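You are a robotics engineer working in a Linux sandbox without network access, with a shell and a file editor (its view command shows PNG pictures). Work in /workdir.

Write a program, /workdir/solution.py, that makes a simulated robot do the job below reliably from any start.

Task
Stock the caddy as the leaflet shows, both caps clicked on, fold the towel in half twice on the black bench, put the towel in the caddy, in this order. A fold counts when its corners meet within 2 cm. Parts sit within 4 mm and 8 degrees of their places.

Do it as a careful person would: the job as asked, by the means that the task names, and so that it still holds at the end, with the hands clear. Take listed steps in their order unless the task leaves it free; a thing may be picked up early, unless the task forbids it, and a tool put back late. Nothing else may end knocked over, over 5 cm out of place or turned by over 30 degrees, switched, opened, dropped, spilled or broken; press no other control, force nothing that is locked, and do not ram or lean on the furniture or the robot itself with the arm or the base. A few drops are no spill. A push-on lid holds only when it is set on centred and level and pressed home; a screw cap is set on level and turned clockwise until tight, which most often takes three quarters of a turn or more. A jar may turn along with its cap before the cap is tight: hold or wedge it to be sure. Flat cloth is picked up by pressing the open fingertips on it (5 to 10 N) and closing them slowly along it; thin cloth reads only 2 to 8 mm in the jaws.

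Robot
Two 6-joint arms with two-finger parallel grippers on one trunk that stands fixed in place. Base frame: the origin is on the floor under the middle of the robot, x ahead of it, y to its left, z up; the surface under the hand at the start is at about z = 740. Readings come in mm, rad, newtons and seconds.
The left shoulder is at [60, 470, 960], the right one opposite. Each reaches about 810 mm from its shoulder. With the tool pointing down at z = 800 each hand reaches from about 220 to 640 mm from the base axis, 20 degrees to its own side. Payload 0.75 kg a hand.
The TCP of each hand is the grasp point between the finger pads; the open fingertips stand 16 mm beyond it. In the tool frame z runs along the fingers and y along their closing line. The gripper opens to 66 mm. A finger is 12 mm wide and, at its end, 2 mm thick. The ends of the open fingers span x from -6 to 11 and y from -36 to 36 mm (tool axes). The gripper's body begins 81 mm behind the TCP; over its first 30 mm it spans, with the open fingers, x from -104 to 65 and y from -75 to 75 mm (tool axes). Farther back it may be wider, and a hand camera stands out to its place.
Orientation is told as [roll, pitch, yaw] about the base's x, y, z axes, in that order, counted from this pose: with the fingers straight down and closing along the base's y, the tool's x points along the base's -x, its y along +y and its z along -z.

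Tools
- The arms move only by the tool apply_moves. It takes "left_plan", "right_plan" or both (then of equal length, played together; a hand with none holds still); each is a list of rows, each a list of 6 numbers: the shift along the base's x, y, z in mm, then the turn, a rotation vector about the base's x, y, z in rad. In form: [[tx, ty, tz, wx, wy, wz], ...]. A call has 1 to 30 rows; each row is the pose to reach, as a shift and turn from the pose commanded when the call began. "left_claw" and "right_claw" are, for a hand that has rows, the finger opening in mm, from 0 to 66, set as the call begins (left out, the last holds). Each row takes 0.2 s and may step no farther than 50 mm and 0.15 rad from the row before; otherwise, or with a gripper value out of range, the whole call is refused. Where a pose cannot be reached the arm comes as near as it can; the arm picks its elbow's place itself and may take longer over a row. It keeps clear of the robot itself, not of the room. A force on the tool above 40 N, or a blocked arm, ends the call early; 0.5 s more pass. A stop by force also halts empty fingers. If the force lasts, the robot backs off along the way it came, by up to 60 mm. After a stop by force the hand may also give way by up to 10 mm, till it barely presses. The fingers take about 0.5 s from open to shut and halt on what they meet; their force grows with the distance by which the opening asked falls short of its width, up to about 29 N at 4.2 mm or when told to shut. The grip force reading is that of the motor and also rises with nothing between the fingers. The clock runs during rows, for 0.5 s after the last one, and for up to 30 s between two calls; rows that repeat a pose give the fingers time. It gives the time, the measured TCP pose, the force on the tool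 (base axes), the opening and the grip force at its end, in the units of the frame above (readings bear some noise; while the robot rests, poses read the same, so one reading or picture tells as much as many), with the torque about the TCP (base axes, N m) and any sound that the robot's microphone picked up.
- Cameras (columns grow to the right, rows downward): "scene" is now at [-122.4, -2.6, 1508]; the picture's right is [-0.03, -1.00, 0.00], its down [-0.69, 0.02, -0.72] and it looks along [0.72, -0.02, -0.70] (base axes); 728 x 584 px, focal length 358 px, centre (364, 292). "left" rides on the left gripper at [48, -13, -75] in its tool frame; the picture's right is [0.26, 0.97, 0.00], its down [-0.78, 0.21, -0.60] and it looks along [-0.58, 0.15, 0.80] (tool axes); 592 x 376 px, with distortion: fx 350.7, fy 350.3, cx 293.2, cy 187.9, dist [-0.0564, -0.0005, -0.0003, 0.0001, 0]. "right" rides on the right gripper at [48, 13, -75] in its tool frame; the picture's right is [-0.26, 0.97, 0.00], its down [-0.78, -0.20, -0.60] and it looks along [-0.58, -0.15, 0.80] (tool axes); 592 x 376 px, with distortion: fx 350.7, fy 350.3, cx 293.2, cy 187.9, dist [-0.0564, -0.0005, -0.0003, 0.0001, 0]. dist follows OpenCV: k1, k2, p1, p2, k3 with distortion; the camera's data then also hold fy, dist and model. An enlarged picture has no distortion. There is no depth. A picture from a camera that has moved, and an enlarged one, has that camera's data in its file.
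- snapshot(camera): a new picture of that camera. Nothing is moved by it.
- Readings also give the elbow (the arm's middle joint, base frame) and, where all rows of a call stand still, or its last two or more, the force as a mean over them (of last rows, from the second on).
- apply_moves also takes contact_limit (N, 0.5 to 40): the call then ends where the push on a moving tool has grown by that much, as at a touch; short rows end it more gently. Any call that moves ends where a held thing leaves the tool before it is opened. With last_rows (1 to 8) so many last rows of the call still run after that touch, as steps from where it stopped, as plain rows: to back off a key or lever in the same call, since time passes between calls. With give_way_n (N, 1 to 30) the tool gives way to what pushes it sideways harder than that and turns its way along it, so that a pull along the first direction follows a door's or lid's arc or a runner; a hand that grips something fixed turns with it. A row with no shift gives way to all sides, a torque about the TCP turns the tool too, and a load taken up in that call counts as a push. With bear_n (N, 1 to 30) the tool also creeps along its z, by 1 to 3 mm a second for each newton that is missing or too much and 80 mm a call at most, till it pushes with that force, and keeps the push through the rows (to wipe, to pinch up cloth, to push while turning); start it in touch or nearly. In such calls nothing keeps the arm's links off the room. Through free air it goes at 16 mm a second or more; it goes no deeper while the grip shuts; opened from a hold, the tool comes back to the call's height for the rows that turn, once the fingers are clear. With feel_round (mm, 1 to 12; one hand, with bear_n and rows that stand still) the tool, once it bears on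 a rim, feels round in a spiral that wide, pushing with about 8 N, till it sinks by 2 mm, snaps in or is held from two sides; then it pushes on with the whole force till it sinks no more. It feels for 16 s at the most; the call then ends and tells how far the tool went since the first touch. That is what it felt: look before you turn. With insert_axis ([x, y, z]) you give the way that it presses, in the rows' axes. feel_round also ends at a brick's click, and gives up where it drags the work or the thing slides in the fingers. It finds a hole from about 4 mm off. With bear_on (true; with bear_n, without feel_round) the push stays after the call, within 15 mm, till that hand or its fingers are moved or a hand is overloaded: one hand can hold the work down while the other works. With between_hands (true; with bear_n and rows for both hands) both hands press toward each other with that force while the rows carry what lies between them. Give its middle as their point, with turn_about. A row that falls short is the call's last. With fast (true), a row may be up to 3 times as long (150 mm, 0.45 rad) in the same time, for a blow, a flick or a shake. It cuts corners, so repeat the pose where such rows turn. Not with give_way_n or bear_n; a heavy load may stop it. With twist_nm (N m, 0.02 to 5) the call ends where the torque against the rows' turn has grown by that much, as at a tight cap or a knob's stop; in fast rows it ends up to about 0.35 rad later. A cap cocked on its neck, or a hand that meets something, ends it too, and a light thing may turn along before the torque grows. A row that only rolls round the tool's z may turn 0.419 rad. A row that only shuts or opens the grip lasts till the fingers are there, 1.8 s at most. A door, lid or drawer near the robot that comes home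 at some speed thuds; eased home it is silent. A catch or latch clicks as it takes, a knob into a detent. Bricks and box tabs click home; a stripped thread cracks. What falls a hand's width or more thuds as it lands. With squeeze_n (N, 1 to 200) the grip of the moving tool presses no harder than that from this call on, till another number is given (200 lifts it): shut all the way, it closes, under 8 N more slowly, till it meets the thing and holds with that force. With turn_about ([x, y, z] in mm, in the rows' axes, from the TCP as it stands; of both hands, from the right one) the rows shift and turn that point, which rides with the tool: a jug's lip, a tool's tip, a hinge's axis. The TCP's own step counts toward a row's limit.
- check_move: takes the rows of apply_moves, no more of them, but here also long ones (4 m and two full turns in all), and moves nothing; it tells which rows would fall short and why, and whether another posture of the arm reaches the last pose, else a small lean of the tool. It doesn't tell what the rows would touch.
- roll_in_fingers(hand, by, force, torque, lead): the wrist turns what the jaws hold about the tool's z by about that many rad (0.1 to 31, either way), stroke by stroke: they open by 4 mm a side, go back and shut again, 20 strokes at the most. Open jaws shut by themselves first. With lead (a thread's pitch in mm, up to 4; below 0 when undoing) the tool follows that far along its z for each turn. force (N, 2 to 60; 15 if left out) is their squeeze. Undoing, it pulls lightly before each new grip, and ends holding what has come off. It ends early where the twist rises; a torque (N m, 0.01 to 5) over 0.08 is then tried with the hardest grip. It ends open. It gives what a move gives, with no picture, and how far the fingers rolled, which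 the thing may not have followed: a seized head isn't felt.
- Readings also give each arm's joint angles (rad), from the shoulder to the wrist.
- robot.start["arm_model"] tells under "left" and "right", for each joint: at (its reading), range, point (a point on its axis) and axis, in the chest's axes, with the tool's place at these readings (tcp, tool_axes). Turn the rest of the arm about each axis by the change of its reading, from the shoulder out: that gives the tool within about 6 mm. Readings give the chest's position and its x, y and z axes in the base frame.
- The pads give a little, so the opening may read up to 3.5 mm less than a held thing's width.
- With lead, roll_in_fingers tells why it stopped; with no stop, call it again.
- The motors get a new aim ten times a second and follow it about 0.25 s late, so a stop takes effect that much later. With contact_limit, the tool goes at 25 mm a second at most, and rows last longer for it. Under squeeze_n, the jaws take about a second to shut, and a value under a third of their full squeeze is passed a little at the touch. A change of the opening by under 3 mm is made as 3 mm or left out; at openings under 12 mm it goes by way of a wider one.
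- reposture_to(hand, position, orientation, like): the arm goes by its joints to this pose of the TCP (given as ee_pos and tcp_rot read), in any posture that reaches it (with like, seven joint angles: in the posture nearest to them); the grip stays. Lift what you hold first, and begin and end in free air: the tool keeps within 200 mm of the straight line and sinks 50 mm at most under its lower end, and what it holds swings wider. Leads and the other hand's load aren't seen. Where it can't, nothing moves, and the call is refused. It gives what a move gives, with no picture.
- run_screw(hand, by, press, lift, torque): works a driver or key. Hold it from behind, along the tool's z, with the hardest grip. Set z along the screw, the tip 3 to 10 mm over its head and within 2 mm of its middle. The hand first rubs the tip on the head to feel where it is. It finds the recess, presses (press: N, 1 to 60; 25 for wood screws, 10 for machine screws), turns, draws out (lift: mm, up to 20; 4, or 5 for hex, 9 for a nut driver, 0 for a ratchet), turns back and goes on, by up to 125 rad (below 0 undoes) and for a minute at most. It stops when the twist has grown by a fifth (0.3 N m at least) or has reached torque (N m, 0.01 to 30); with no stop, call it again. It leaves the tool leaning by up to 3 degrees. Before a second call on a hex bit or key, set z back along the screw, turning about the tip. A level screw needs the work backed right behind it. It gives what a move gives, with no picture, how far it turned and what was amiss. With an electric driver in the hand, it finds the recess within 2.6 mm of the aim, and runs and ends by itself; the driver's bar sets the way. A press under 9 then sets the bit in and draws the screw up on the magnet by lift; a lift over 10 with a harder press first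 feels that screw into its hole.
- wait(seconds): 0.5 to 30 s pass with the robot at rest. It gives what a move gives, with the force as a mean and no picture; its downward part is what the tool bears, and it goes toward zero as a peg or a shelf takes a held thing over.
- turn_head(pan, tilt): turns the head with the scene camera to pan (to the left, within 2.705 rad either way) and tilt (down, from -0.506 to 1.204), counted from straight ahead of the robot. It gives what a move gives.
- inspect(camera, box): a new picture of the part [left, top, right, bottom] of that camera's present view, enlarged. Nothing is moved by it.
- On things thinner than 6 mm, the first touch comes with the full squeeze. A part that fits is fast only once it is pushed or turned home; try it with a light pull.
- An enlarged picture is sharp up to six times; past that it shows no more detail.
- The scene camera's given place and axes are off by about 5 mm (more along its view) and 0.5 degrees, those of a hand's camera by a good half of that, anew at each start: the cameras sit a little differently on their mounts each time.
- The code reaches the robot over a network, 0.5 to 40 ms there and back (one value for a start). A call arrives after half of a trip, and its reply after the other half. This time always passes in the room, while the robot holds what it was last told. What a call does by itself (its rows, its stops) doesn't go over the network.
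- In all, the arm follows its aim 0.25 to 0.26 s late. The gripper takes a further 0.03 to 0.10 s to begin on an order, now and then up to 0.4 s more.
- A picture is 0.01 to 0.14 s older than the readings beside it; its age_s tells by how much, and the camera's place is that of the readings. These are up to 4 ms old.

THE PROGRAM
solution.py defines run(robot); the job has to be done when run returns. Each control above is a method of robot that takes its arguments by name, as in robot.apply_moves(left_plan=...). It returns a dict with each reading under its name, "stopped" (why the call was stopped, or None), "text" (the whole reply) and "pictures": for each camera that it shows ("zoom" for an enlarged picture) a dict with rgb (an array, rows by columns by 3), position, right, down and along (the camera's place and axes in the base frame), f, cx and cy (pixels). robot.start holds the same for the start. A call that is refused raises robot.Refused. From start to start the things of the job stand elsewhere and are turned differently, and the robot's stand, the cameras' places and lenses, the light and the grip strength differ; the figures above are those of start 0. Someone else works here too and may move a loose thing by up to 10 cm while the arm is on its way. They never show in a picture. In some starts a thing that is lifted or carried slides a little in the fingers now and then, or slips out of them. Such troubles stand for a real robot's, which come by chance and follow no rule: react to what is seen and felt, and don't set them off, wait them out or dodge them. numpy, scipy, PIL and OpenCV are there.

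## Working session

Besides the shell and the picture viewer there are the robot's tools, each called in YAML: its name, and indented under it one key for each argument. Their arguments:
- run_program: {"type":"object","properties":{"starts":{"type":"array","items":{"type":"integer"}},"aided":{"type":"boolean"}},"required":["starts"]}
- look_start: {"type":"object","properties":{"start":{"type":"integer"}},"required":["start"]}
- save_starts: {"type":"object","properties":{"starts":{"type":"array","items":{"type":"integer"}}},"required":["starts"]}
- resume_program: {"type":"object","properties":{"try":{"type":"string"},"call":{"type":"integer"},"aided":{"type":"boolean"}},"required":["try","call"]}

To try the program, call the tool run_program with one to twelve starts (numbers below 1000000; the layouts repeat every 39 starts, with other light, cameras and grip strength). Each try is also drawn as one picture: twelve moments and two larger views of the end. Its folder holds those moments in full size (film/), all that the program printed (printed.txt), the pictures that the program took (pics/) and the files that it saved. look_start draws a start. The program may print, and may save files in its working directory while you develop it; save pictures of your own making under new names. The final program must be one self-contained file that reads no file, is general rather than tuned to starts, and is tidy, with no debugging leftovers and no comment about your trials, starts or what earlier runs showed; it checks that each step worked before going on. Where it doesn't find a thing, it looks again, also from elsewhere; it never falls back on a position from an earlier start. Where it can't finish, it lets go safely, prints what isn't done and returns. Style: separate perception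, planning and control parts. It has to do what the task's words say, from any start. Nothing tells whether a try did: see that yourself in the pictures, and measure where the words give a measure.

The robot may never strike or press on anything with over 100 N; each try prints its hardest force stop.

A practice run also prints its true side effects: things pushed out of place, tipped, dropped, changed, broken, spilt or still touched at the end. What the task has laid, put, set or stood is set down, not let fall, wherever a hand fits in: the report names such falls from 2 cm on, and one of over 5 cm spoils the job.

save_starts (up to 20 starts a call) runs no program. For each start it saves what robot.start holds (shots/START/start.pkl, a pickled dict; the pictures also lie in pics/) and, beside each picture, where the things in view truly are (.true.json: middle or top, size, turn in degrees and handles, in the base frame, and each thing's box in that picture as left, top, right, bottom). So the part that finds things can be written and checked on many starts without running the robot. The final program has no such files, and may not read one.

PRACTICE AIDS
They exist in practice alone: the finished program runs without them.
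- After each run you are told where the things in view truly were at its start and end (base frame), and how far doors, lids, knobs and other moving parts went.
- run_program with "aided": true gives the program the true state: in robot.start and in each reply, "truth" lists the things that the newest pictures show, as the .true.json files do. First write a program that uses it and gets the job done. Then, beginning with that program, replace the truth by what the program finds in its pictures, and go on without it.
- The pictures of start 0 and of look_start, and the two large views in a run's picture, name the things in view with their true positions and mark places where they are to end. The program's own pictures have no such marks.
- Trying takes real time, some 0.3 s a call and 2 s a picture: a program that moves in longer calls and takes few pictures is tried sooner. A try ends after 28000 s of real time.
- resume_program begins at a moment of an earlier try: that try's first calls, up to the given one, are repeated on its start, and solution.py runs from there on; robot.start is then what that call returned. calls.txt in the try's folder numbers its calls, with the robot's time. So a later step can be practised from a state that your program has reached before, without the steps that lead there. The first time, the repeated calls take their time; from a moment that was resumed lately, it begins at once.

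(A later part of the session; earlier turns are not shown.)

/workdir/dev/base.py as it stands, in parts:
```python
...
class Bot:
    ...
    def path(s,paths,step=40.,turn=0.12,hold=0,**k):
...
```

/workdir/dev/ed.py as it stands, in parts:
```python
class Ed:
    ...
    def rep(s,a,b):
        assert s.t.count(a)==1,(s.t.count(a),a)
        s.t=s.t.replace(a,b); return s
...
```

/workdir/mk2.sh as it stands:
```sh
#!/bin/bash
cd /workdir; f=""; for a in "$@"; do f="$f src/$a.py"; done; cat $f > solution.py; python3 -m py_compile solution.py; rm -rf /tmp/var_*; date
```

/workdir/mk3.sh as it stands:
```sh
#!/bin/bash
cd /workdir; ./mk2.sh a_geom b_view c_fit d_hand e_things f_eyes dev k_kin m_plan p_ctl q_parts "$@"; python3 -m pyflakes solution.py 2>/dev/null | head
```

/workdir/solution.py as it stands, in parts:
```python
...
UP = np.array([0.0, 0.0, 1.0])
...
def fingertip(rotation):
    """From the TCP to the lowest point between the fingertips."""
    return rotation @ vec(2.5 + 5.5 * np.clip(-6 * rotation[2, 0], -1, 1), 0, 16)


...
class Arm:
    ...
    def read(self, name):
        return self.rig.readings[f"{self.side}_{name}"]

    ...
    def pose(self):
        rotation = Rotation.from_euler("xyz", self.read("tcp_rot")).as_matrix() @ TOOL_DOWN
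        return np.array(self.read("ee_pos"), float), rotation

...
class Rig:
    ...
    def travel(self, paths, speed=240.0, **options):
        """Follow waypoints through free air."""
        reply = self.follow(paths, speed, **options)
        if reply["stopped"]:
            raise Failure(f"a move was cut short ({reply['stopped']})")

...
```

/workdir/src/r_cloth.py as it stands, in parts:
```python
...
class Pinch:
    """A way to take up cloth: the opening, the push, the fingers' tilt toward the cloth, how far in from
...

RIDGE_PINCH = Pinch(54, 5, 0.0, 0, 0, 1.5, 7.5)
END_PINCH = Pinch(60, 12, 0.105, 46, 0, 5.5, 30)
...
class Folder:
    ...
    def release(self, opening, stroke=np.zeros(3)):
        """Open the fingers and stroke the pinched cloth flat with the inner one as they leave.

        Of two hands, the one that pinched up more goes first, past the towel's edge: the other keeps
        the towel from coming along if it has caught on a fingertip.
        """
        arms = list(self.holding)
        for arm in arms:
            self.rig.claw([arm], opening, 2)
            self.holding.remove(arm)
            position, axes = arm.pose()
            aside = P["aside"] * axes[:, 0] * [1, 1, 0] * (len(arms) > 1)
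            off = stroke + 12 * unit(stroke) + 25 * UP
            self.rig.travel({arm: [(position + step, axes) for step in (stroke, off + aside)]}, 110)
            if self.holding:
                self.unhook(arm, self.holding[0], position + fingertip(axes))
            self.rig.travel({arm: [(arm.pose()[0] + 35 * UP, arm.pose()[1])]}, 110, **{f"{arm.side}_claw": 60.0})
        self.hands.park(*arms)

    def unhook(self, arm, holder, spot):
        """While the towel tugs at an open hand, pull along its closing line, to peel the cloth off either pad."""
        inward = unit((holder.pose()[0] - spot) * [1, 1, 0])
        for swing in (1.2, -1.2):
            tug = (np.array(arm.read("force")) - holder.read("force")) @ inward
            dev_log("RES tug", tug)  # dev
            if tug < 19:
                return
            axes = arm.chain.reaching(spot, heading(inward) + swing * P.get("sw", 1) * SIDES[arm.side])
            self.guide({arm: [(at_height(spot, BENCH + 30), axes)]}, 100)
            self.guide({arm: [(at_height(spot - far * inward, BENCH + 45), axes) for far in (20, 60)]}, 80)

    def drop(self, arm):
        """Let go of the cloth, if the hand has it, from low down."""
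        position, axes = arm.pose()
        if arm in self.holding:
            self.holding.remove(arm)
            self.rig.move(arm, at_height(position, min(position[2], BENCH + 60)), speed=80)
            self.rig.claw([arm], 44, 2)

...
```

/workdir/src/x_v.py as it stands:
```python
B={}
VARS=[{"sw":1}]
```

```bash
cd /workdir && cat src/q_parts.py
```

```text
DOWN = [0.0, 0.0, -1.0]
PARK = vec(340, 480, 1030)
HAND_SLACK = (0.04, 8, 6)


class Held:
    """A part in the jaws: its kind, its pose in the tool frame, and how much too high the arm read it."""

    def __init__(self, kind, pose, bias):
        self.kind, self.pose, self.bias = kind, pose, bias

    def tcp(self, foot, rotation):
        return foot - rotation @ self.pose.origin

    def upright(self, rotation):
        """These tool axes, tilted so that the part stands upright."""
        return turn_between(rotation @ self.pose.axes[:, 2], UP) @ rotation


class Hands:
    """Taking parts up and setting them down, guided by the hand cameras."""

    def __init__(self, rig, eyes):
        self.rig, self.eyes = rig, eyes

    def rise(self, arm, level):
        """Waypoints that lift the fingertips to a level, if they are below it."""
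        position, rotation = arm.pose()
        short = level - (position + fingertip(rotation))[2]
        if short <= 0:
            return []
        position = position + short * UP
        slack = max(0.0, arm.chain.stretch(position, rotation) - 0.96) * arm.chain.length
        return [(position - slack * along(arm.chain.outward(position)), rotation)]

    def park(self, *arms):
        paths = {arm: self.rise(arm, BENCH + 125) + [(PARK * [1, SIDES[arm.side], 1], TOOL_DOWN)] for arm in arms}
        for arm, path in paths.items():
            if norm(arm.pose()[0] - path[-1][0]) > 25:
                self.rig.travel({arm: path})
            self.rig.anchor(arm)

    def go_over(self, arm, position, rotation, level, **options):
        """Go to a pose from above, the fingertips at this level or higher on the way."""
        over = at_height(position, max(position[2], level - fingertip(rotation)[2]))
        self.rig.travel({arm: self.rise(arm, level) + [(over, rotation), (position, rotation)]}, **options)

    def choose(self, arm, grasps, foot):
        """The first grasp that the robot can take up without meeting itself."""
        for grasp in grasps[:12]:
            poses = [(grasp.tcp(foot, rise), grasp.rotation) for rise in (grasp.hover, 0)]
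            if foot[0] > STAND_FRONT + 130 or self.rig.can_reach(arm, poses):
                return grasp
        raise Failure("there is no clear way to grip it")

    def look(self, arm, bare):
        """The hand camera's view; for a part on the bare bench, without the towel, which may hide some of it."""
        view = self.eyes.hand(arm)
        if bare:
            hide_towel(view)
        return view

    def sight(self, arm, kind, foot, bare):
        sighting = fit_part(self.look(arm, bare), kind, Pose(foot), (20, 20, 4), HAND_SLACK)
        dev_part("sight", arm, sighting, foot)  # dev
        if not sighting.sure:
            raise Failure(f"the {kind.name} is not where it was")
        return sighting.under_grip

    def find_below(self, arm, kind, foot, bare):
        """The foot of the part nearest to where it is expected."""
        view = self.look(arm, bare)
        leeway = 3 + 18 * (1 - view.tool.axes[2, 2] ** 2)
        guesses = [foot] + [other.foot for other in find_parts(view, kind, lambda point: foot[2])]
        for guess in sorted(guesses, key=lambda guess: norm(guess - foot)):
            sighting = fit_part(view, kind, Pose(guess), (24, 24, leeway + 1), HAND_SLACK)
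            dev_part("below", arm, sighting, foot)  # dev
            if sighting.sure and norm(sighting.foot - foot) < 130:
                return at_height(sighting.under_grip, foot[2] + np.clip(sighting.foot[2] - foot[2], -leeway, leeway))
        raise Failure(f"the {kind.name} is not where it was")

    def reach_for(self, arm, part, plan, level):
        """Bring the open hand to rest just over a part, following it if it is moved."""
        kind, seen, foot = part.kind, part.foot, arm.offset(part.foot)
        for _ in range(5):
            planned = foot
            grasp = self.choose(arm, plan(seen, foot), foot)
            dev_log("grasp", arm.side, kind.name, seen, "yaw", grasp.yaw, "lean", grasp.lean, "shift", grasp.shift)  # dev
            self.go_over(arm, grasp.tcp(foot, grasp.hover), grasp.rotation, level, **{f"{arm.side}_claw": grasp.opening})
            foot = self.find_below(arm, kind, foot, part.on_bench)
            for _ in range(6):
                if norm(foot - planned) > 32 or grasp.stretch(arm.chain, foot) > FULL_STRETCH + 0.002:
                    break
                self.rig.travel({arm: [(grasp.tcp(foot, grasp.near), grasp.rotation)]}, 120)
                self.rig.settle({arm: (grasp.tcp(foot, grasp.near), grasp.rotation)}, 2.5, 2)
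                before, foot = foot, self.find_below(arm, kind, foot, part.on_bench)
                if norm((foot - before)[:2]) < 3.5:
                    return grasp, foot
            if norm(foot - planned) > 32:
                seen = seen + (foot - planned) * [1, 1, 0]
        raise Failure(f"the {kind.name} does not keep still")

    def grip(self, arm, part, plan, level):
        """Shut the fingers on a part; plan(foot as seen, foot as read) gives the grasps to choose from."""
        kind = part.kind
        grasp, foot = self.reach_for(arm, part, plan, level)
        for _ in range(3):
            self.rig.travel({arm: [(grasp.tcp(foot), grasp.rotation)]}, 80)
            self.rig.settle({arm: (grasp.tcp(foot), grasp.rotation)}, 2.0, 1)
            self.rig.relax(arm)
            foot = self.sight(arm, kind, foot, part.on_bench)
            miss = grasp.tcp(foot) - arm.pose()[0]
            dev_log("miss", miss)  # dev
            if norm(miss) > 14:
                raise Failure(f"the {kind.name} moved away from the fingers")
            if norm(miss[:2]) < 3 and abs(miss[2]) < 2:
                break
        if abs(grasp.lean) < 0.35 and part.by_scene:
            arm.offset.learn(part.foot, foot)
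        self.rig.claw([arm], 0, squeeze_n=200)
        if not -9 < arm.opening - kind.width < 4:
            self.rig.claw([arm], grasp.opening)
            raise Failure(f"the fingers did not close on the {kind.name}")
        in_hand = Pose(*arm.pose()).inverse() @ Pose(foot)
        arm.held = Held(kind, in_hand.shifted([0, -in_hand(kind.tips * UP)[1], 0]), foot[2] - part.foot[2])
        return grasp

    def check_hold(self, arm, view):
        """See how the part now sits in the jaws."""
        held = arm.held
        if arm.opening < held.kind.width - 12:
            raise Failure(f"the {held.kind.name} slipped from the fingers")
        for pivot in (0.0, 0.3, -0.3, 0.6, -0.6):
            guess = view.tool @ held.pose.turned(turn([0, pivot, 0]), vec(2, 0, 9))
            sighting = fit_part(view, held.kind, guess, (8, 2, 10), (0.06, 4, 4))
            dev_held(arm, view, sighting)  # dev
            if sighting.sure:
                held.pose = view.tool.inverse() @ sighting.pose
                break
        return view.tool @ held.pose

    def carry(self, arm, goal, rotation, obstacles):
        """Lift the held part and carry it, as low as may be, to over a goal."""
        held, tool = arm.held, Pose(*arm.pose())
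        foot = tool(held.pose.origin)
        level = plan_carry(held.kind, (foot, tool), (goal, Pose(held.tcp(goal, rotation), rotation)), obstacles)
        dev_log("carry at", level - BENCH)  # dev
        self.rig.travel({arm: [(held.tcp(at_height(foot, level), tool.axes), tool.axes),
                               (held.tcp(at_height(goal, level), rotation), rotation)]}, 180)

    def set_down(self, arm, spot, rotation):
        """Stand the held part on the spot below, without pressing on it, and let go; gives where it stands."""
        held = arm.held
        self.check_hold(arm, self.eyes.hand(arm))
        if (Pose(*arm.pose()) @ held.pose).tilt > 0.12:
            rotation = held.upright(rotation)
        level = spot[2] + held.bias + np.median([1.0] + arm.sinking)
        height = held.tcp(at_height(spot, level + held.kind.gap), rotation)[2]
        self.rig.sink(arm, max(height, level + 4 - fingertip(rotation)[2]), rotation)
        self.rig.relax(arm)
        dev_log("drop from", held.kind.name, dev_near(held.kind, spot), "over", round(arm.pose()[0][2] - held.tcp(at_height(spot, level + held.kind.gap), rotation)[2], 1), arm.sinking)  # dev
        stood = self.let_go(arm)
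        if stood is not None:
            arm.sinking.append(stood[2] - spot[2] - held.bias)
        return stood

    def let_go(self, arm, skew=np.eye(3)):
        """Open the fingers, centre them about the part and draw them off it; gives where it stands."""
        held, arm.held = arm.held, None
        kind = held.kind
        position, rotation = arm.pose()
        guess = Pose(position + skew @ rotation @ held.pose.origin)
        self.rig.claw([arm], min(66, kind.width + 16))
        view = self.eyes.hand(arm, skew)
        sighting = fit_part(view, kind, guess, (8, 8, 6), HAND_SLACK)
        dev_part("let go", arm, sighting, guess.origin)  # dev
        foot = sighting.foot if sighting.sure else guess.origin
        position = view.tool.origin + view.tool.axes[:, 1] * view.tool.inverse()(foot + kind.tips * UP)[1]
        back = rotation[:, 2] / rotation[2, 2] * 0.5 + UP * 0.5
        clear = foot[2] + kind.solid.height + 12 - (position + fingertip(rotation))[2]
        self.rig.travel({arm: [(position + 2 * UP, rotation), (position + max(clear, 15) * back, rotation)]}, 80)
        self.rig.anchor(arm)
        return foot if sighting.sure else None


class Stocker:
    """Fills the caddy's seats."""

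    def __init__(self, rig, eyes, hands):
        self.rig, self.eyes, self.hands = rig, eyes, hands
        self.filled, self.tried, self.clicked = [], set(), set()
        self.caddy = self.towel = self.arm = self.helper = None
        self.parts = []
        self.skew = None
        self.caddy_read = self.caddy_then = None

    # ---- looking over the bench

    def bench_view(self):
        return self.eyes.scene(vec(STAND_FRONT, -600, BENCH), vec(860, 600, BENCH + 60))

    def find_caddy(self, view):
        """The caddy's pose as the scene camera sees it."""
        guesses = guess_caddy(view)
        if guesses:
            close = self.eyes.around(guesses[0](38 * along(0)), 190, 100)
            guesses += [self.caddy] * (self.caddy is not None)
            best = max((fit_caddy(close, self.filled, guess, THICK_PEG / 4, 24, (0.002, 0.06, 10, 0.1))
                        for guess in guesses), key=lambda sighting: sighting.quality, default=None)
            dev_caddy("scene caddy", best)  # dev
            if best and best.quality > 0.5:
                return best.pose
        raise Failure("the caddy is not to be seen")

    def ground(self, point):
        """The height that a part at this point stands on; None where no part can be."""
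        x, y, _ = self.caddy.inverse()(point)
        if min(arm.chain.least_lean(point) for arm in self.rig.arms.values()) > 1.15 or point[0] < STAND_FRONT:
            return None
        if abs(x) < TRAY_HALF[0] and abs(y) < TRAY_HALF[1]:
            return BENCH + TRAY_FLOOR
        if 0 < x < 200 and abs(y) < 108:
            return BENCH + RIM
        if x > 270 and abs(y) < 300:
            return None
        return self.towel.top if self.towel.depth(point) > 20 else BENCH

    def hide_filled(self, view, caddy):
        for seat in self.filled:
            hide_part(view, seat.kind, Pose(caddy(seat.foot)))

    def survey(self):
        """Find the caddy, the towel and the loose parts."""
        self.hands.park(*self.rig.arms.values())
        view = self.bench_view()
        self.towel, self.caddy = Towel(view), self.find_caddy(view)
        self.arm, self.helper = sorted(self.rig.arms.values(), key=lambda arm: norm(arm.chain.shoulder - self.caddy.origin))
        self.hide_filled(view, self.caddy)
        wanted = [seat.kind for seat in LEAFLET if seat not in self.filled]
        self.candidates = {kind: find_parts(view, kind, self.ground) for kind in set(wanted)}
        self.parts = [part for kind, found in self.candidates.items() for part in found[:wanted.count(kind)]]
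        dev_log("survey", *[x for p in self.parts for x in (p.kind.name, p.foot, p.quality)])  # dev

    def pick_out(self, kind):
        """The part of this kind to take next, seen from close; and that view."""
        likely = sorted((part for part in self.parts if part.kind is kind), key=lambda part: self.arm.chain.least_lean(part.foot))
        for rough in likely + [other for other in self.candidates[kind][:5] if other not in likely]:
            view = self.eyes.around(rough.foot, 85)
            part = fit_part(view, kind, rough.pose, (10, 10, 0), (0.01, 8, 0.1))
            dev_part("scene", None, part, rough.foot)  # dev
            if not part.sure and -30 < self.towel.depth(part.foot) < 25:
                bare = copy.deepcopy(view)
                hide_towel(bare)
                part = fit_part(bare, kind, rough.pose, (10, 10, 0), (0.01, 8, 0.1))
                dev_part("scene, bare", None, part, rough.foot)  # dev
            if part.sure or part.quality > 0.35:
                self.parts = [other for other in self.parts if other is not rough]
                return part, view
        part = self.search(kind)
        return part, self.eyes.around(part.foot, 85)

    def search(self, kind):
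        """Look over the bench for a part with the hand cameras."""
        for arm in (self.helper, self.arm):
            for x, y in ((270, 420), (290, 190), (470, 420), (450, 170), (600, 330)):
                position = vec(x, y * SIDES[arm.side], BENCH + 230)
                rotation = tool_axes(arm.chain.outward(position), max(0.0, arm.chain.least_lean(position)))
                self.hands.go_over(arm, position, rotation, BENCH + 200, **{f"{arm.side}_claw": 66.0})
                view = self.eyes.hand(arm)
                self.hide_filled(view, self.caddy_by_arm())
                for part in find_parts(view, kind, self.ground):
                    dev_part("search", arm, part, part.foot)  # dev
                    if part.quality > 0.5:
                        self.hands.park(arm)
                        part.pose, part.by_scene = part.pose.shifted(part.foot - arm.offset(part.foot)), False
                        return part
            self.hands.park(arm)
        raise Failure(f"the {kind.name} is not to be seen")

    def obstacles(self):
        obstacles = Obstacles()
        obstacles.add_caddy(self.caddy)
        for part in self.parts:
            obstacles.add_part(part.kind, part.foot)
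        return obstacles

    def planner(self, arm, kind, onward, towel, shifts=(0.0,)):
        def plan(seen, foot):
            obstacles = self.obstacles()
            if seen[2] < towel.top - 3:
                obstacles.add_towel(towel, seen)
            obstacles.shift(foot - seen)
            return plan_grasps(arm.chain, kind, foot, obstacles, onward, shifts)
        return plan

    # ---- bringing a part within reach

    def is_covered(self, part, view):
        """Whether the towel's edge lies on a part."""
        if not part.on_bench or part.kind.solid.height > 30 or self.towel.depth(part.foot) < -45:
            return False
        top = part.foot + edge_ring(part.kind.solid.height * UP, part.kind.solid.radius - 4, 36)[:, :3]
        return view.sample(towel_tint(view), view.project(top)[:, None]).sum() > 1.5

    def uncover(self, part, view):
        """Draw a part out from under the towel's edge."""
        arm = min(self.rig.arms.values(), key=lambda arm: arm.chain.least_lean(part.foot))
        edge = Towel(view, base=part.foot[2] + part.kind.solid.height)
        plan = self.planner(arm, part.kind, lambda lean: 0.0, edge, (0, -7, 7, -12, 12, -16, 16, -20, 20))
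        obstacles, solid = self.obstacles(), part.kind.solid
        ways = [along(angle) for angle in np.radians(np.arange(0, 360, 15))]
        way = max(ways, key=lambda way: min(-self.towel.depth(part.foot + 55 * way) - solid.radius,
                                            obstacles.clearance(part_points(part.kind, part.foot + 55 * way))))
        free = min(ways, key=lambda way: edge.depth(part.foot + solid.radius * way))
        grasp, foot = self.hands.reach_for(arm, part, plan, BENCH + 76)
        over = foot + (7 if solid.core else 10) * free + (solid.height + 10) * UP - fingertip(grasp.rotation)
        down = over - (20 if solid.core else 14) * UP
        self.rig.travel({arm: [(over + 8 * UP, grasp.rotation)]}, 60, **{f"{arm.side}_claw": 0.0})
        self.rig.settle({arm: (over, grasp.rotation)})
        self.rig.travel({arm: [(down, grasp.rotation), (down + (55 + solid.core / 2) * way, grasp.rotation)]}, 40)
        self.hands.park(arm)

    def pass_on(self, part):
        """The far hand stands the part on the towel, where the other one can take it."""
        arm = self.helper
        onward = Relay(arm, self.arm, self.towel, self.obstacles()).cost
        grasp = self.hands.grip(arm, part, self.planner(arm, part.kind, onward, self.towel), BENCH + 76)
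        relay = Relay(arm, self.arm, self.towel, self.obstacles())
        spot = relay.spot(grasp.lean)
        goal = at_height(arm.offset(spot), spot[2])
        rotation = tool_axes(arm.chain.outward(goal), grasp.lean)
        dev_log("relay", goal, "lean", grasp.lean)  # dev
        self.hands.carry(arm, goal, rotation, self.obstacles())
        stood = self.hands.set_down(arm, goal, rotation)
        self.hands.park(arm)
        if stood is not None and abs(grasp.lean) < 0.35:
            seen = fit_part(self.eyes.around(spot, 85), part.kind, Pose(spot), (24, 24, 0), (0.01, 8, 0.1))
            dev_part("scene", None, seen, spot)  # dev
            if seen.sure:
                arm.offset.learn(seen.foot, stood)

    # ---- putting a part on its seat

    def inspect(self):
        """Look at the caddy with the empty hand, to learn how that hand is turned and where it reads the caddy."""
        arm = self.arm
        guess = self.caddy_by_arm()
        for back, height in ((70, 148), (45, 175), (100, 165)):
            position = guess(at_height(THICK_PEG - [back, 0, 0], height))
            rotation = tool_axes(arm.chain.outward(position), max(0.1, arm.chain.least_lean(position)))
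            self.hands.go_over(arm, position, rotation, BENCH + 125, **{f"{arm.side}_claw": 66.0})
            view = self.eyes.hand(arm)
            sighting = refit_caddy(view, self.filled, guess)
            dev_caddy("hand caddy", sighting, guess)  # dev
            if sighting.share > 0.72:
                break
        else:
            raise Failure("the hand camera does not make out the caddy")
        self.skew = turn(heading(self.caddy.axes[:, 0]) * UP) @ sighting.pose.axes.T
        self.caddy_read, self.caddy_then = sighting.pose.turned(self.skew, view.tool.origin), self.caddy
        arm.offset.learn(self.caddy.origin, self.caddy_read.origin)
        dev_log("skew", np.degrees(turn_of(self.skew)), "caddy", self.caddy_read.origin)  # dev
        self.hands.park(arm)

    def track_caddy(self):
        """Follow the caddy with the scene camera, past the hand."""
        view = self.eyes.around(self.caddy(38 * along(0)), 230, 100)
        for span in (12, 110):
            sighting = fit_caddy(view, self.filled, self.caddy, THICK_PEG / 4, span, (0.002, 0.05, 10, 0.1))
            dev_caddy("track", sighting)  # dev
            if sighting.share > 0.52 and sighting.contrast > 0.75:
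                self.caddy = sighting.pose
                return
        self.caddy = self.find_caddy(self.bench_view())

    def caddy_by_arm(self):
        """The caddy's pose in the stocking arm's readings."""
        if self.caddy_read is None:
            return Pose(self.arm.offset(self.caddy.origin), self.caddy.axes)
        shift = self.caddy(THICK_PEG) - self.caddy_then(THICK_PEG)
        swing = wrap(heading(self.caddy.axes[:, 0]) - heading(self.caddy_then.axes[:, 0]))
        if norm(shift[:2]) < 2 and abs(swing) < 0.015:
            return self.caddy_read
        return self.caddy_read.turned(turn(swing * UP), self.caddy_read(THICK_PEG)).shifted(shift * [1, 1, 0])

    def aim_at(self, seat, caddy, height, rotation):
        """The pose, as the arm reads it, that holds the part upright at this height over its seat."""
        rotation = self.arm.held.upright(rotation)
        return self.arm.held.tcp(caddy(at_height(seat.aim, height)), rotation), self.skew.T @ rotation

    def rise_over(self, seat, caddy, rotation):
        """Lift the held part straight up, till it is clear of its seat."""
        position, axes = self.arm.pose()
        height = self.aim_at(seat, caddy, seat.top + 16, rotation)[0][2]
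        self.rig.travel({self.arm: [(at_height(position, height), axes)]}, 60)
        self.rig.anchor(self.arm)

    def line_up(self, seat, rotation):
        """Bring the held part over its seat by the hand camera; gives the caddy's pose."""
        arm, caddy = self.arm, self.caddy_by_arm()
        for attempt in range(4):
            target = self.aim_at(seat, caddy, seat.top + 7, rotation)
            self.rig.travel({arm: [target]}, 100)
            self.rig.settle({arm: target}, 1.0, 3)
            view = self.eyes.hand(arm, self.skew)
            part = self.hands.check_hold(arm, view)
            hide_part(view, seat.kind, part)
            sighting = fit_caddy(view, self.filled, caddy, at_height(seat.foot, seat.top), 8, (0.004, 0.02, 4, 1.5))
            dev_caddy("above", sighting, caddy)  # dev
            if sighting.share > 0.53:
                caddy = sighting.pose
            else:
                self.track_caddy()
                caddy = self.caddy_by_arm()
            miss = caddy.inverse()(part.origin) - seat.aim
            dev_log("line up miss", miss, "tilt", np.degrees(part.tilt)); dev_true(seat)  # dev
            if norm(miss[:2]) > 12:
                self.rise_over(seat, caddy, rotation)
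            elif norm(miss[:2]) < 1.3 and part.tilt < 0.04:
                break
        return caddy

    def lower(self, seat, caddy, rotation):
        """Slide the part down onto its seat, feeling for the way where it catches; tells whether it got there."""
        arm = self.arm
        for height in sorted({max(seat.foot[2] - 1, seat.top - depth) for depth in (9, 17, 99)}, reverse=True):
            position, axes = self.aim_at(seat, caddy, height, rotation)
            if position[2] > arm.pose()[0][2]:
                continue
            self.rig.move(arm, position, axes, speed=50)
            lag = arm.pose()[0] - position
            dev_log("lower", height, "lag", lag)  # dev
            if lag[2] > 5.5:
                before = arm.pose()[0]
                self.rig.stay([arm], 4, bear_n=8, insert_axis=DOWN, feel_round=5)
                if before[2] - arm.pose()[0][2] < 1.5:
                    return False
                caddy = caddy.shifted((arm.pose()[0] - position) * [1, 1, 0])
        return True

    def click_on(self, seat, caddy, rotation):
        """Set a cap on its stud and press it home; tells whether it clicked."""
        position, axes = self.aim_at(seat, caddy, seat.top, rotation)
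        said = self.rig.move(self.arm, position, axes, speed=40)["text"]
        for force, width in ((16, 5), (24, 4)):
            if "snap" not in said:
                said = self.rig.stay([self.arm], 4, bear_n=force, insert_axis=DOWN, feel_round=width)["text"]
                went = self.arm.pose()[0] - position
                if went[2] > -4 or norm(went[:2]) > 5:
                    break
        if "snap" in said:
            self.clicked.add(seat)
        return seat in self.clicked

    def press_home(self, seat):
        """Press a cap that lies on its stud with the shut fingers."""
        arm = self.arm
        top = self.caddy_by_arm()(seat.foot + CAP.solid.height * UP)
        rotation = tool_axes(arm.chain.outward(top), max(0.0, arm.chain.least_lean(top + 30 * UP)))
        over = top - fingertip(rotation) + 10 * UP
        self.hands.go_over(arm, over, rotation, BENCH + 135, **{f"{arm.side}_claw": 0.0})
        self.rig.settle({arm: (over, rotation)})
        self.rig.stay([arm], 12, bear_n=22, insert_axis=DOWN)
        self.hands.park(arm)

    def put_in(self, seat, part):
        arm = self.arm
        clear = seat.top + max(16.0, 0.8 * seat.kind.slide)
        place = self.caddy(at_height(seat.foot, clear))
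        least = max(arm.chain.least_lean(place), arm.chain.least_lean(self.caddy(seat.foot) + 15 * UP)) + 0.06
        plan = self.planner(arm, seat.kind, lambda lean: 0.0 if lean >= least else np.inf, self.towel)
        grasp = self.hands.grip(arm, part, plan, BENCH + (76 if part.foot[1] * SIDES[arm.side] < 150 else 125))
        rotation = tool_axes(arm.chain.outward(place), grasp.lean)
        before = self.caddy_by_arm()(at_height(seat.foot - [85, 0, 0], RIM))
        self.hands.carry(arm, before, rotation, self.obstacles())
        self.hands.check_hold(arm, self.eyes.hand(arm))
        self.track_caddy()
        before = self.caddy_by_arm()(at_height(seat.foot - [70, 0, 0], clear))
        self.rig.travel({arm: [(arm.held.tcp(before, rotation), rotation),
                               self.aim_at(seat, self.caddy_by_arm(), clear, rotation)]}, 150)
        self.tried.add(seat)
        for _ in range(4):
            if (self.click_on if seat.kind is CAP else self.lower)(seat, self.line_up(seat, rotation), rotation):
                break
            self.rise_over(seat, self.caddy_by_arm(), rotation)
            self.track_caddy()
        else:
            raise Failure(f"the {seat.kind.name} does not go on")
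        self.hands.let_go(arm, self.skew)
        dev_true(seat)  # dev

    def is_seated(self, seat):
        foot = self.caddy(seat.foot)
        sighting = fit_part(self.eyes.around(foot, 70, 80), seat.kind, Pose(foot), (2, 2, 10), (0.03, 1.5, 4))
        miss = sighting.foot - foot
        dev_log("seated", seat.kind.name[:3], miss, np.degrees(sighting.pose.tilt), sighting.share, sighting.contrast)  # dev
        return sighting.quality > 0.2 and norm(miss[:2]) < 6 and abs(miss[2]) < 6

    def put_aside(self, arm):
        """Stand a part that is still held where it can be taken again."""
        if arm.held is None or arm.opening < arm.held.kind.width - 12:
            arm.held = None
            return
        lean = float(np.arccos(-arm.pose()[1][2, 2]))
        spot = Relay(arm, self.arm, self.towel, self.obstacles()).spot(lean)
        self.caddy_read = None
        goal = at_height(arm.offset(spot), spot[2])
        rotation = tool_axes(arm.chain.outward(goal), lean)
        self.hands.carry(arm, goal, rotation, self.obstacles())
        self.hands.set_down(arm, goal, rotation)

    def advance(self, seat):
        """One step toward filling a seat."""
        self.survey()
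        if self.caddy_read is None:
            self.inspect()
        if seat in self.tried and self.is_seated(seat):
            if seat.kind is CAP and seat not in self.clicked:
                self.press_home(seat)
                self.clicked.add(seat)
            else:
                self.filled.append(seat)
            return
        self.clicked.discard(seat)
        part, view = self.pick_out(seat.kind)
        if self.is_covered(part, view):
            self.uncover(part, view)
        elif self.arm.chain.least_lean(part.foot + 10 * UP) > 0.55:
            self.pass_on(part)
        else:
            self.put_in(seat, part)
```

```bash
cd /workdir && cat src/s_job.py src/p_ctl.py src/m_plan.py
```

```text
class Job:
    """The whole task; each step is checked, and tried again where it went wrong."""

    def __init__(self, robot):
        self.troubles = (Failure, robot.Refused)
        self.rig = Rig(robot)
        self.eyes = Eyes(self.rig)
        self.hands = Hands(self.rig, self.eyes)
        self.stocker = Stocker(self.rig, self.eyes, self.hands)
        self.folder = Folder(self.rig, self.eyes, self.hands, self.stocker)

    def prepare(self):
        """Find the things, and show each hand camera its fingers against the bright towel."""
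        for arm in self.rig.arms.values():
            self.rig.anchor(arm)
        self.stocker.survey()
        towel, caddy = self.stocker.towel, self.stocker.caddy
        bare = [spot for spot in towel.middle + grid(300, 400, 0, step=10.0)
                if -120 < towel.depth(spot) < -25 and spot[0] > towel.middle[0] - 100 and caddy.inverse()(spot)[1] > 135]
        for arm in self.rig.arms.values():
            position = towel.middle + 90 * SIDES[arm.side] * towel.left - 60 * towel.ahead + 130 * UP
            lean = max(0.0, arm.chain.least_lean(position) + 0.1)
            self.rig.travel({arm: [(position, tool_axes(arm.chain.outward(position) / 2, lean))]})
            self.eyes.calibrate(arm, bare)
            self.hands.park(arm)
        self.folder.known = True

    def free_hands(self):
        """Set down whatever is held, and take the hands out of the way."""
        for arm in self.rig.arms.values():
            for step in (self.stocker.put_aside, self.folder.drop, self.hands.park):
                try:
                    step(arm)
                except self.troubles as trouble:
                    dev_log("RES FREE", str(trouble)[:70])  # dev
                    print(f"While freeing the {arm.side} hand: {trouble}")

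    def keep_at(self, step, is_done, setbacks):
        """Repeat a step till its work is seen to be done; tells whether it is."""
        for _ in range(setbacks + 5):
            try:
                step()
            except self.troubles as trouble:
                print(f"Setback: {trouble}")
                dev_log("RES FAIL", self.rig.calls, str(trouble)[:70]); dev_bench(self.rig)  # dev
                self.free_hands()
                setbacks -= 1
            if is_done() or setbacks < 0:
                break
        return is_done()

    def do(self):
        """Work through the task in its order; gives what is left undone."""
        stocker, folder = self.stocker, self.folder
        steps = [("finding the things", self.prepare, lambda: folder.known, 2)]
        steps += [(seat.name, lambda seat=seat: stocker.advance(seat), lambda seat=seat: seat in stocker.filled, 5) for seat in LEAFLET]
        steps += [("the towel's first fold", folder.advance, lambda: folder.folds >= 1, 3),
                  ("the towel's second fold", folder.advance, lambda: folder.folds >= 2, 3),
                  ("the towel in the caddy", folder.advance, lambda: folder.stowed, 3)]
        while steps and self.keep_at(*steps[0][1:]):
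            dev_step(steps[0][0], self)  # dev
            steps.pop(0)
        self.free_hands()
        return [step[0] for step in steps]


def run(robot):
    dev_variant()  # dev
    undone = Job(robot).do()
    dev_log("RES undone", len(undone))  # dev
    print("Not done: " + "; ".join(undone) + "." if undone else "The caddy is stocked and the folded towel lies in it.")
# ======================================================================
# Control
# ======================================================================

class Arm:
    """One arm's state: what it reads and what it was told."""

    def __init__(self, rig, side):
        self.rig, self.side = rig, side
        self.chain = Chain(rig.readings, side)
        self.aim = None
        self.aim_known = False
        self.offset = Offset()
        self.held = None
        self.sinking = []

    def read(self, name):
        return self.rig.readings[f"{self.side}_{name}"]

    @property
    def opening(self):
        return self.read("opening")

    def pose(self):
        rotation = Rotation.from_euler("xyz", self.read("tcp_rot")).as_matrix() @ TOOL_DOWN
        return np.array(self.read("ee_pos"), float), rotation

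    def joints(self):
        return self.chain.inverse(*self.pose(), np.array(self.read("joint angles"))[Chain.MOVING])

    def guess_aim(self, pushing=0.0):
        """Reckon the commanded pose anew, after the robot changed it by itself."""
        position = self.pose()[0]
        joints = self.joints() - self.chain.trailing(position)[0]
        position, rotation, _ = self.chain.forward(joints)
        self.aim, self.aim_known = (position - pushing * UP, rotation), False

    def aims_for(self, poses, push=1.0):
        """Commands that bring the tool through these poses despite sag and, by the share push, friction."""
        joints = self.joints()
        sag, band = self.chain.trailing(self.pose()[0])
        lag = joints - self.chain.inverse(*self.aim, joints)
        drag = np.clip((sag - lag) / band, -1, 1)
        rest = lag - (sag - band * drag)
        aims = []
        for position, rotation in poses:
            target = self.chain.inverse(position, rotation, joints)
            drag = np.clip(drag + (target - joints) / 0.003, -1, 1)
            if self.aim_known:
                rest = rest * np.exp(-np.abs(target - joints) / 0.05)
            sag, band = self.chain.trailing(position)
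            aims.append(self.chain.forward(target - (sag - push * band * drag) - rest)[:2])
            joints = target
        return aims


class Rig:
    """The robot's controls, in absolute poses."""

    def __init__(self, robot):
        self.robot, self.readings = robot, robot.start
        self.calls = 0  # dev
        self.arms = {side: Arm(self, side) for side in SIDES}
        self.left, self.right = self.arms["left"], self.arms["right"]
        for arm in self.arms.values():
            arm.guess_aim()

    def call(self, control, **arguments):
        reply = getattr(self.robot, control)(**arguments)
        if "left_ee_pos" in reply:
            self.readings = reply
        dev_call(self, control, arguments, reply)  # dev
        return reply

    def anchor(self, arm):
        """Make the commanded pose known again. The hand must be in free air."""
        if arm.aim_known:
            return
        position, rotation = arm.aim
        angles = Rotation.from_matrix(rotation @ TOOL_DOWN).as_euler("xyz")
        try:
            reply = self.call("reposture_to", hand=arm.side, position=position.tolist(),
                              orientation=angles.tolist(), like=arm.read("joint angles"))
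            arm.aim_known = not reply["stopped"]
        except self.robot.Refused:
            pass

    def can_reach(self, arm, poses):
        rows = [np.r_[position - arm.aim[0], turn_of(rotation @ arm.aim[1].T)].tolist() for position, rotation in poses]
        reply = self.call("check_move", **{f"{arm.side}_plan": rows})
        dev_log("check", reply["text"][:200])  # dev
        return "fall short" not in reply["text"]

    def send(self, aims, **options):
        """Play commanded poses, a list for each arm, in calls of 30 rows at the most."""
        count = len(next(iter(aims.values())))
        for first in range(0, count, 30):
            plans = {}
            for arm, poses in aims.items():
                plans[f"{arm.side}_plan"] = [
                    np.r_[position - arm.aim[0], turn_of(rotation @ arm.aim[1].T)].tolist()
                    for position, rotation in poses[first:first + 30]]
            reply = self.call("apply_moves", **plans, **options)
            for arm, poses in aims.items():
                arm.aim = poses[min(first + 30, count) - 1]
                if reply["stopped"]:
                    arm.aim, arm.aim_known = arm.pose(), False
                elif "bear_n" in options or f"{arm.side} hand out of reach" in reply["text"]:
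                    arm.guess_aim(options.get("bear_n", 0.0))
            if reply["stopped"] or not all(arm.aim is poses[min(first + 30, count) - 1] for arm, poses in aims.items()):
                break
        return reply

    def follow(self, paths, speed=150.0, **options):
        """Move one or both tools through waypoints, starting and ending gently."""
        routes = {arm: [arm.pose()] + list(path) for arm, path in paths.items()}
        lengths = np.max([[max(norm(b[0] - a[0]), 270 * norm(turn_of(b[1] @ a[1].T)), 1e-3)
                           for a, b in zip(route, route[1:])] for route in routes.values()], axis=0)
        marks = np.r_[0, np.cumsum(lengths)]
        stations, done = [], 0.0
        while done < marks[-1]:
            done = min(marks[-1], done + min(0.2 * speed, 8 + done, 4 + 0.5 * (marks[-1] - done)))
            stations.append(done)
        aims = {}
        for arm, route in routes.items():
            poses = []
            for station in stations:
                i = min(np.searchsorted(marks, station) - 1, len(lengths) - 1)
                share, (p, r), (q, s) = (station - marks[i]) / lengths[i], route[i], route[i + 1]
                poses.append((p + share * (q - p), turn(share * turn_of(s @ r.T)) @ r))
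            aims[arm] = arm.aims_for(poses)
        return self.send(split_long_steps(aims), **options)

    def travel(self, paths, speed=240.0, **options):
        """Follow waypoints through free air."""
        reply = self.follow(paths, speed, **options)
        if reply["stopped"]:
            raise Failure(f"a move was cut short ({reply['stopped']})")

    def move(self, arm, position, rotation=None, **options):
        rotation = arm.pose()[1] if rotation is None else rotation
        return self.follow({arm: [(position, rotation)]}, **options)

    def settle(self, targets, within=1.5, tries=4):
        """Nudge the tools till their readings are at the targets; tells the error left."""
        for attempt in range(tries + 1):
            errors = {arm: max(norm(p - arm.pose()[0]), 100 * norm(turn_of(r @ arm.pose()[1].T)))
                      for arm, (p, r) in targets.items()}
            astray = {arm: [targets[arm]] for arm in targets if errors[arm] > within}
            if not astray or attempt == tries:
                break
            self.travel(astray)
        dev_log("settled", attempt, list(errors.values()))  # dev
        return max(errors.values())

    def sink(self, arm, height, rotation):
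        """Lower the TCP straight down to a height, in steps that cannot overshoot it."""
        position = arm.pose()[0]
        self.travel({arm: [(at_height(position, min(position[2], height + 7)), rotation)]}, 80)
        for _ in range(3):
            short = arm.pose()[0][2] - height
            if short > 2:
                self.send({arm: [(arm.aim[0] - min(short - 1, 8) * UP, arm.aim[1])]})

    def relax(self, arm):
        """Take the push off the joints, so that the tool creeps no farther."""
        self.send(split_long_steps({arm: arm.aims_for([arm.pose()], push=0.0)}))

    def stay(self, arms, rows=1, **options):
        return self.send({arm: [arm.aim] * rows for arm in arms}, **options)

    def claw(self, arms, opening, rows=1, **options):
        return self.stay(arms, rows, **{f"{arm.side}_claw": float(opening) for arm in arms}, **options)


def split_long_steps(aims):
    """Put in rows wherever a step between commanded poses is too long for one row."""
    result = {arm: [] for arm in aims}
    last = {arm: arm.aim for arm in aims}
    for row in zip(*aims.values()):
        steps = {arm: (p - last[arm][0], turn_of(r @ last[arm][1].T)) for arm, (p, r) in zip(aims, row)}
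        count = 1 + int(max(max(norm(shift) / 48, norm(w) / 0.14) for shift, w in steps.values()))
        for arm, (shift, w) in steps.items():
            p, r = last[arm]
            result[arm] += [(p + shift * k / count, turn(w * k / count) @ r) for k in range(1, count + 1)]
            last[arm] = result[arm][-1]
    return result


STAND_FRONT, STAND_TOP = 190.0, 835.0
FULL_STRETCH = 0.968


def fingertip(rotation):
    """From the TCP to the lowest point between the fingertips."""
    return rotation @ vec(2.5 + 5.5 * np.clip(-6 * rotation[2, 0], -1, 1), 0, 16)


def hand_points(opening):
    """Points on the fingers, the gripper's body and the cameras, in the tool frame."""
    points = []
    for z in (16, 11, 5, -3, -13, -25, -40, -55, -70):
        back, front = np.interp(z, [-70, -55, 16], [-20, -30, -3]), np.interp(z, [-70, -55, -20, 16], [20, 27, 16, 8])
        for y in (opening / 2, opening / 2 + np.interp(z, [-42, 16], [25, 2])):
            points += [(x, side * y, z) for x in (back, (back + front) / 2, front) for side in (-1, 1)]
    points += [(x, y, -81) for x in (-40, -5, 30) for y in range(-75, 76, 25)]
    points += [(x, y, z) for x, z in ((52, -72), (62, -76), (66, -86), (52, -100), (38, -86)) for y in (-25, 0, 25)]
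    points += [(x, y, -88) for x in (-104, -75) for y in (-21, 21)]
    return np.array(points, float)


def part_points(kind, foot):
    return foot + edge_ring(np.zeros(3), kind.solid.radius, 12)[:, :3]


class Obstacles:
    """What stands on the bench, as upright posts."""

    def __init__(self):
        self.posts = np.zeros((0, 4))

    def add(self, tops, radius):
        tops = np.reshape(tops, (-1, 3))
        self.posts = np.vstack([self.posts, np.c_[tops, np.full(len(tops), radius)]])

    def add_part(self, kind, foot):
        for cloud in kind.solid.clouds:
            self.add(foot + cloud[:, 2].max() * UP, np.linalg.norm(cloud[:, :2], axis=1).max())

    def add_caddy(self, pose):
        self.add(pose(RIM_EDGES[::4, :3]), 6.0)
        self.add(pose([WELL, THICK_PEG, THIN_PEG]), 38.0)
        self.add(pose([at_height(THICK_PEG, 88), at_height(THIN_PEG, 110)]), 20.0)

    def add_towel(self, towel, near):
        spots = at_height(near, towel.top) + grid(64, 64, 0, step=4.0)
        self.add([spot for spot in spots if 2 < towel.depth(spot) < 36], 3.0)

    def shift(self, by):
        self.posts[:, :3] += by

    def clearance(self, points):
        """The least distance of these points from the posts and the robot's stand."""
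        middle = points.mean(0)[:2]
        span = np.linalg.norm(points[:, :2] - middle, axis=1).max()
        posts = self.posts[np.linalg.norm(self.posts[:, :2] - middle, axis=1) < span + 70]
        points = points[points[:, 2] < STAND_TOP + 40]
        aside = np.linalg.norm(points[:, None, :2] - posts[:, :2], axis=2) - posts[:, 3]
        gaps = np.r_[np.c_[aside.ravel(), (points[:, None, 2] - posts[:, 2]).ravel()],
                     points[:, ::2] - [STAND_FRONT, STAND_TOP]]
        return float(np.min(np.linalg.norm(np.maximum(gaps, 0), axis=1) + np.minimum(gaps.max(1), 0), initial=30.0))


class Grasp:
    """How the hand stands to a part that it takes; shift moves the grip off the part's middle."""

    def __init__(self, kind, yaw, lean, shift=0.0):
        self.kind, self.yaw, self.lean, self.shift = kind, yaw, lean, shift
        self.rotation = tool_axes(yaw, lean)
        self.opening = min(66.0, kind.width + 16)
        pad = self.rotation @ vec(2, 0, 9 if kind.solid.height < 30 else 4)
        self.offset = at_height(shift * along(yaw) - pad, kind.tips - fingertip(self.rotation)[2])
        self.near = max(20.0, kind.solid.height + 8 - kind.tips)
        self.hover = max(self.near + 15, 76 - kind.tips)

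    def tcp(self, foot, rise=0.0):
        """The TCP at a part with this foot, drawn back along the fingers till it is higher by rise."""
        return foot + self.offset + rise * self.rotation[:, 2] / self.rotation[2, 2]

    def clearance(self, foot, obstacles):
        hand = hand_points(self.opening) @ self.rotation.T
        body = hand[hand @ self.rotation[:, 2] < -60] + self.offset
        return min(body[:, 2].min() - 6, obstacles.clearance(np.vstack([hand + self.tcp(foot, rise) for rise in (0, 15, 30, 50)])))

    def stretch(self, chain, foot):
        return max(chain.stretch(self.tcp(foot, rise), self.rotation) for rise in (0, self.hover))


def plan_grasps(chain, kind, foot, obstacles, onward, shifts=(0.0,)):
    """Grasps that are in reach and clear, the best first; onward(lean) is a lean's cost for what follows."""
    outward, options = chain.outward(foot), []
    for lean in np.arange(-10, 28) * 0.04:
        for swing in np.radians(np.arange(-105, 106, 7.5)):
            for shift in shifts:
                cost = abs(lean) + onward(lean) + 0.2 * abs(swing) + 0.03 * abs(shift)
                options.append((cost, outward + swing, lean, shift))
    ranked, best = [], np.inf
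    for cost, *shape in sorted(options):
        if cost >= best + 0.4 or cost == np.inf:
            break
        grasp = Grasp(kind, *shape)
        stretch = grasp.stretch(chain, foot)
        if stretch < FULL_STRETCH:
            clearance = grasp.clearance(foot, obstacles)
            if clearance > 2:
                cost += 0.006 * max(0.0, 14 - clearance) ** 2 + 8 * max(0.0, stretch - 0.95)
                ranked.append((cost, len(ranked), grasp))
                best = min(ranked)[0]
    return [grasp for _, _, grasp in sorted(ranked)]


class Relay:
    """The spots on the towel where one hand can leave a part for the other."""

    def __init__(self, giver, taker, towel, obstacles):
        spots = [spot for spot in towel.middle + grid(200, 200, 0, step=12.0) if towel.depth(spot) > 50]
        self.spots = [spot for spot in spots if spot[0] > STAND_FRONT + 90
                      and obstacles.clearance(spot + edge_ring(20 * UP, 45, 10)[:, :3]) > 18]
        if not self.spots:
            raise Failure("there is no room on the towel to pass a part on")
        self.leans = np.array([[arm.chain.least_lean(arm.offset(spot) + 10 * UP) for spot in self.spots]
                               for arm in (giver, taker)]).clip(-1, 2)

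    def costs(self, lean):
        giving, taking = self.leans
        return 10 * np.maximum(giving - lean, 0) + 1.3 * np.maximum(taking, 0) + 0.05 * np.maximum(giving - lean, taking)

    def cost(self, lean):
        return float(self.costs(lean).min())

    def spot(self, lean):
        return self.spots[int(np.argmin(self.costs(lean)))]


def plan_carry(kind, start, goal, obstacles):
    """The lowest level at which a part's foot gets from one place to another, even if it slides in the jaws.

    start and goal each give the part's foot and the tool's Pose.
    """
    (foot, tool), (end, end_tool) = start, goal
    hand = tool(hand_points(kind.width)) - foot
    swing = turn_of(end_tool.axes @ tool.axes.T)
    part = part_points(kind, (6 - kind.slide) * UP)
    for level in np.arange(max(foot[2], end[2]) + 18, BENCH + 140, 6.0):
        shares = np.linspace(0, 1, 2 + int(norm(end - foot) / 15))
        feet = [at_height(foot + share * (end - foot), level) for share in shares]
        if all(obstacles.clearance(np.vstack([part, hand @ turn(share * swing).T]) + at) > 10
               for at, share in zip(feet, shares)):
            return level
    return BENCH + 140
```

```bash
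cd /workdir && cat dev/ed.py && python3 - <<'E'
import sys; sys.path.insert(0,'dev')
from ed import Ed
with Ed('r_cloth') as e:
    e.rep("RIDGE_PINCH = Pinch(54, 5,", "RIDGE_PINCH = Pinch(54, 3.5,")
    e.rep("""            if self.holding:
                self.unhook(arm, self.holding[0], position + fingertip(axes))
            self.rig.travel({arm: [(arm.pose()[0] + 35 * UP, arm.pose()[1])]}, 110, **{f"{arm.side}_claw": 60.0})
""","""            self.rig.travel({arm: [(arm.pose()[0] + 35 * UP, arm.pose()[1])]}, 110, **{f"{arm.side}_claw": 60.0})
""")
s=open('src/r_cloth.py').read()
a=s.index("    def unhook("); b=s.index("    def drop(")
open('src/r_cloth.py','w').write(s[:a]+s[b:])
E
printf 'B={}\nVARS=[{}]\n' > src/x_v.py; ./mk3.sh r_cloth x_v s_job; rm -rf /tmp/var_k; wc -l solution.py
```

```text
class Ed:
    def __init__(s,name): s.f=f'/workdir/src/{name}.py'; s.t=open(s.f).read()
    def rep(s,a,b):
        assert s.t.count(a)==1,(s.t.count(a),a)
        s.t=s.t.replace(a,b); return s
    def between(s,a,b,new):
        i=s.t.index(a); j=s.t.index(b,i+1) if b else len(s.t); s.t=s.t[:i]+new+s.t[j:]; return s
    def __enter__(s): return s
    def __exit__(s,t,*a):
        if t is None: open(s.f,'w').write(s.t)
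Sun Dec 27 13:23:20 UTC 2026
2115 solution.py
```

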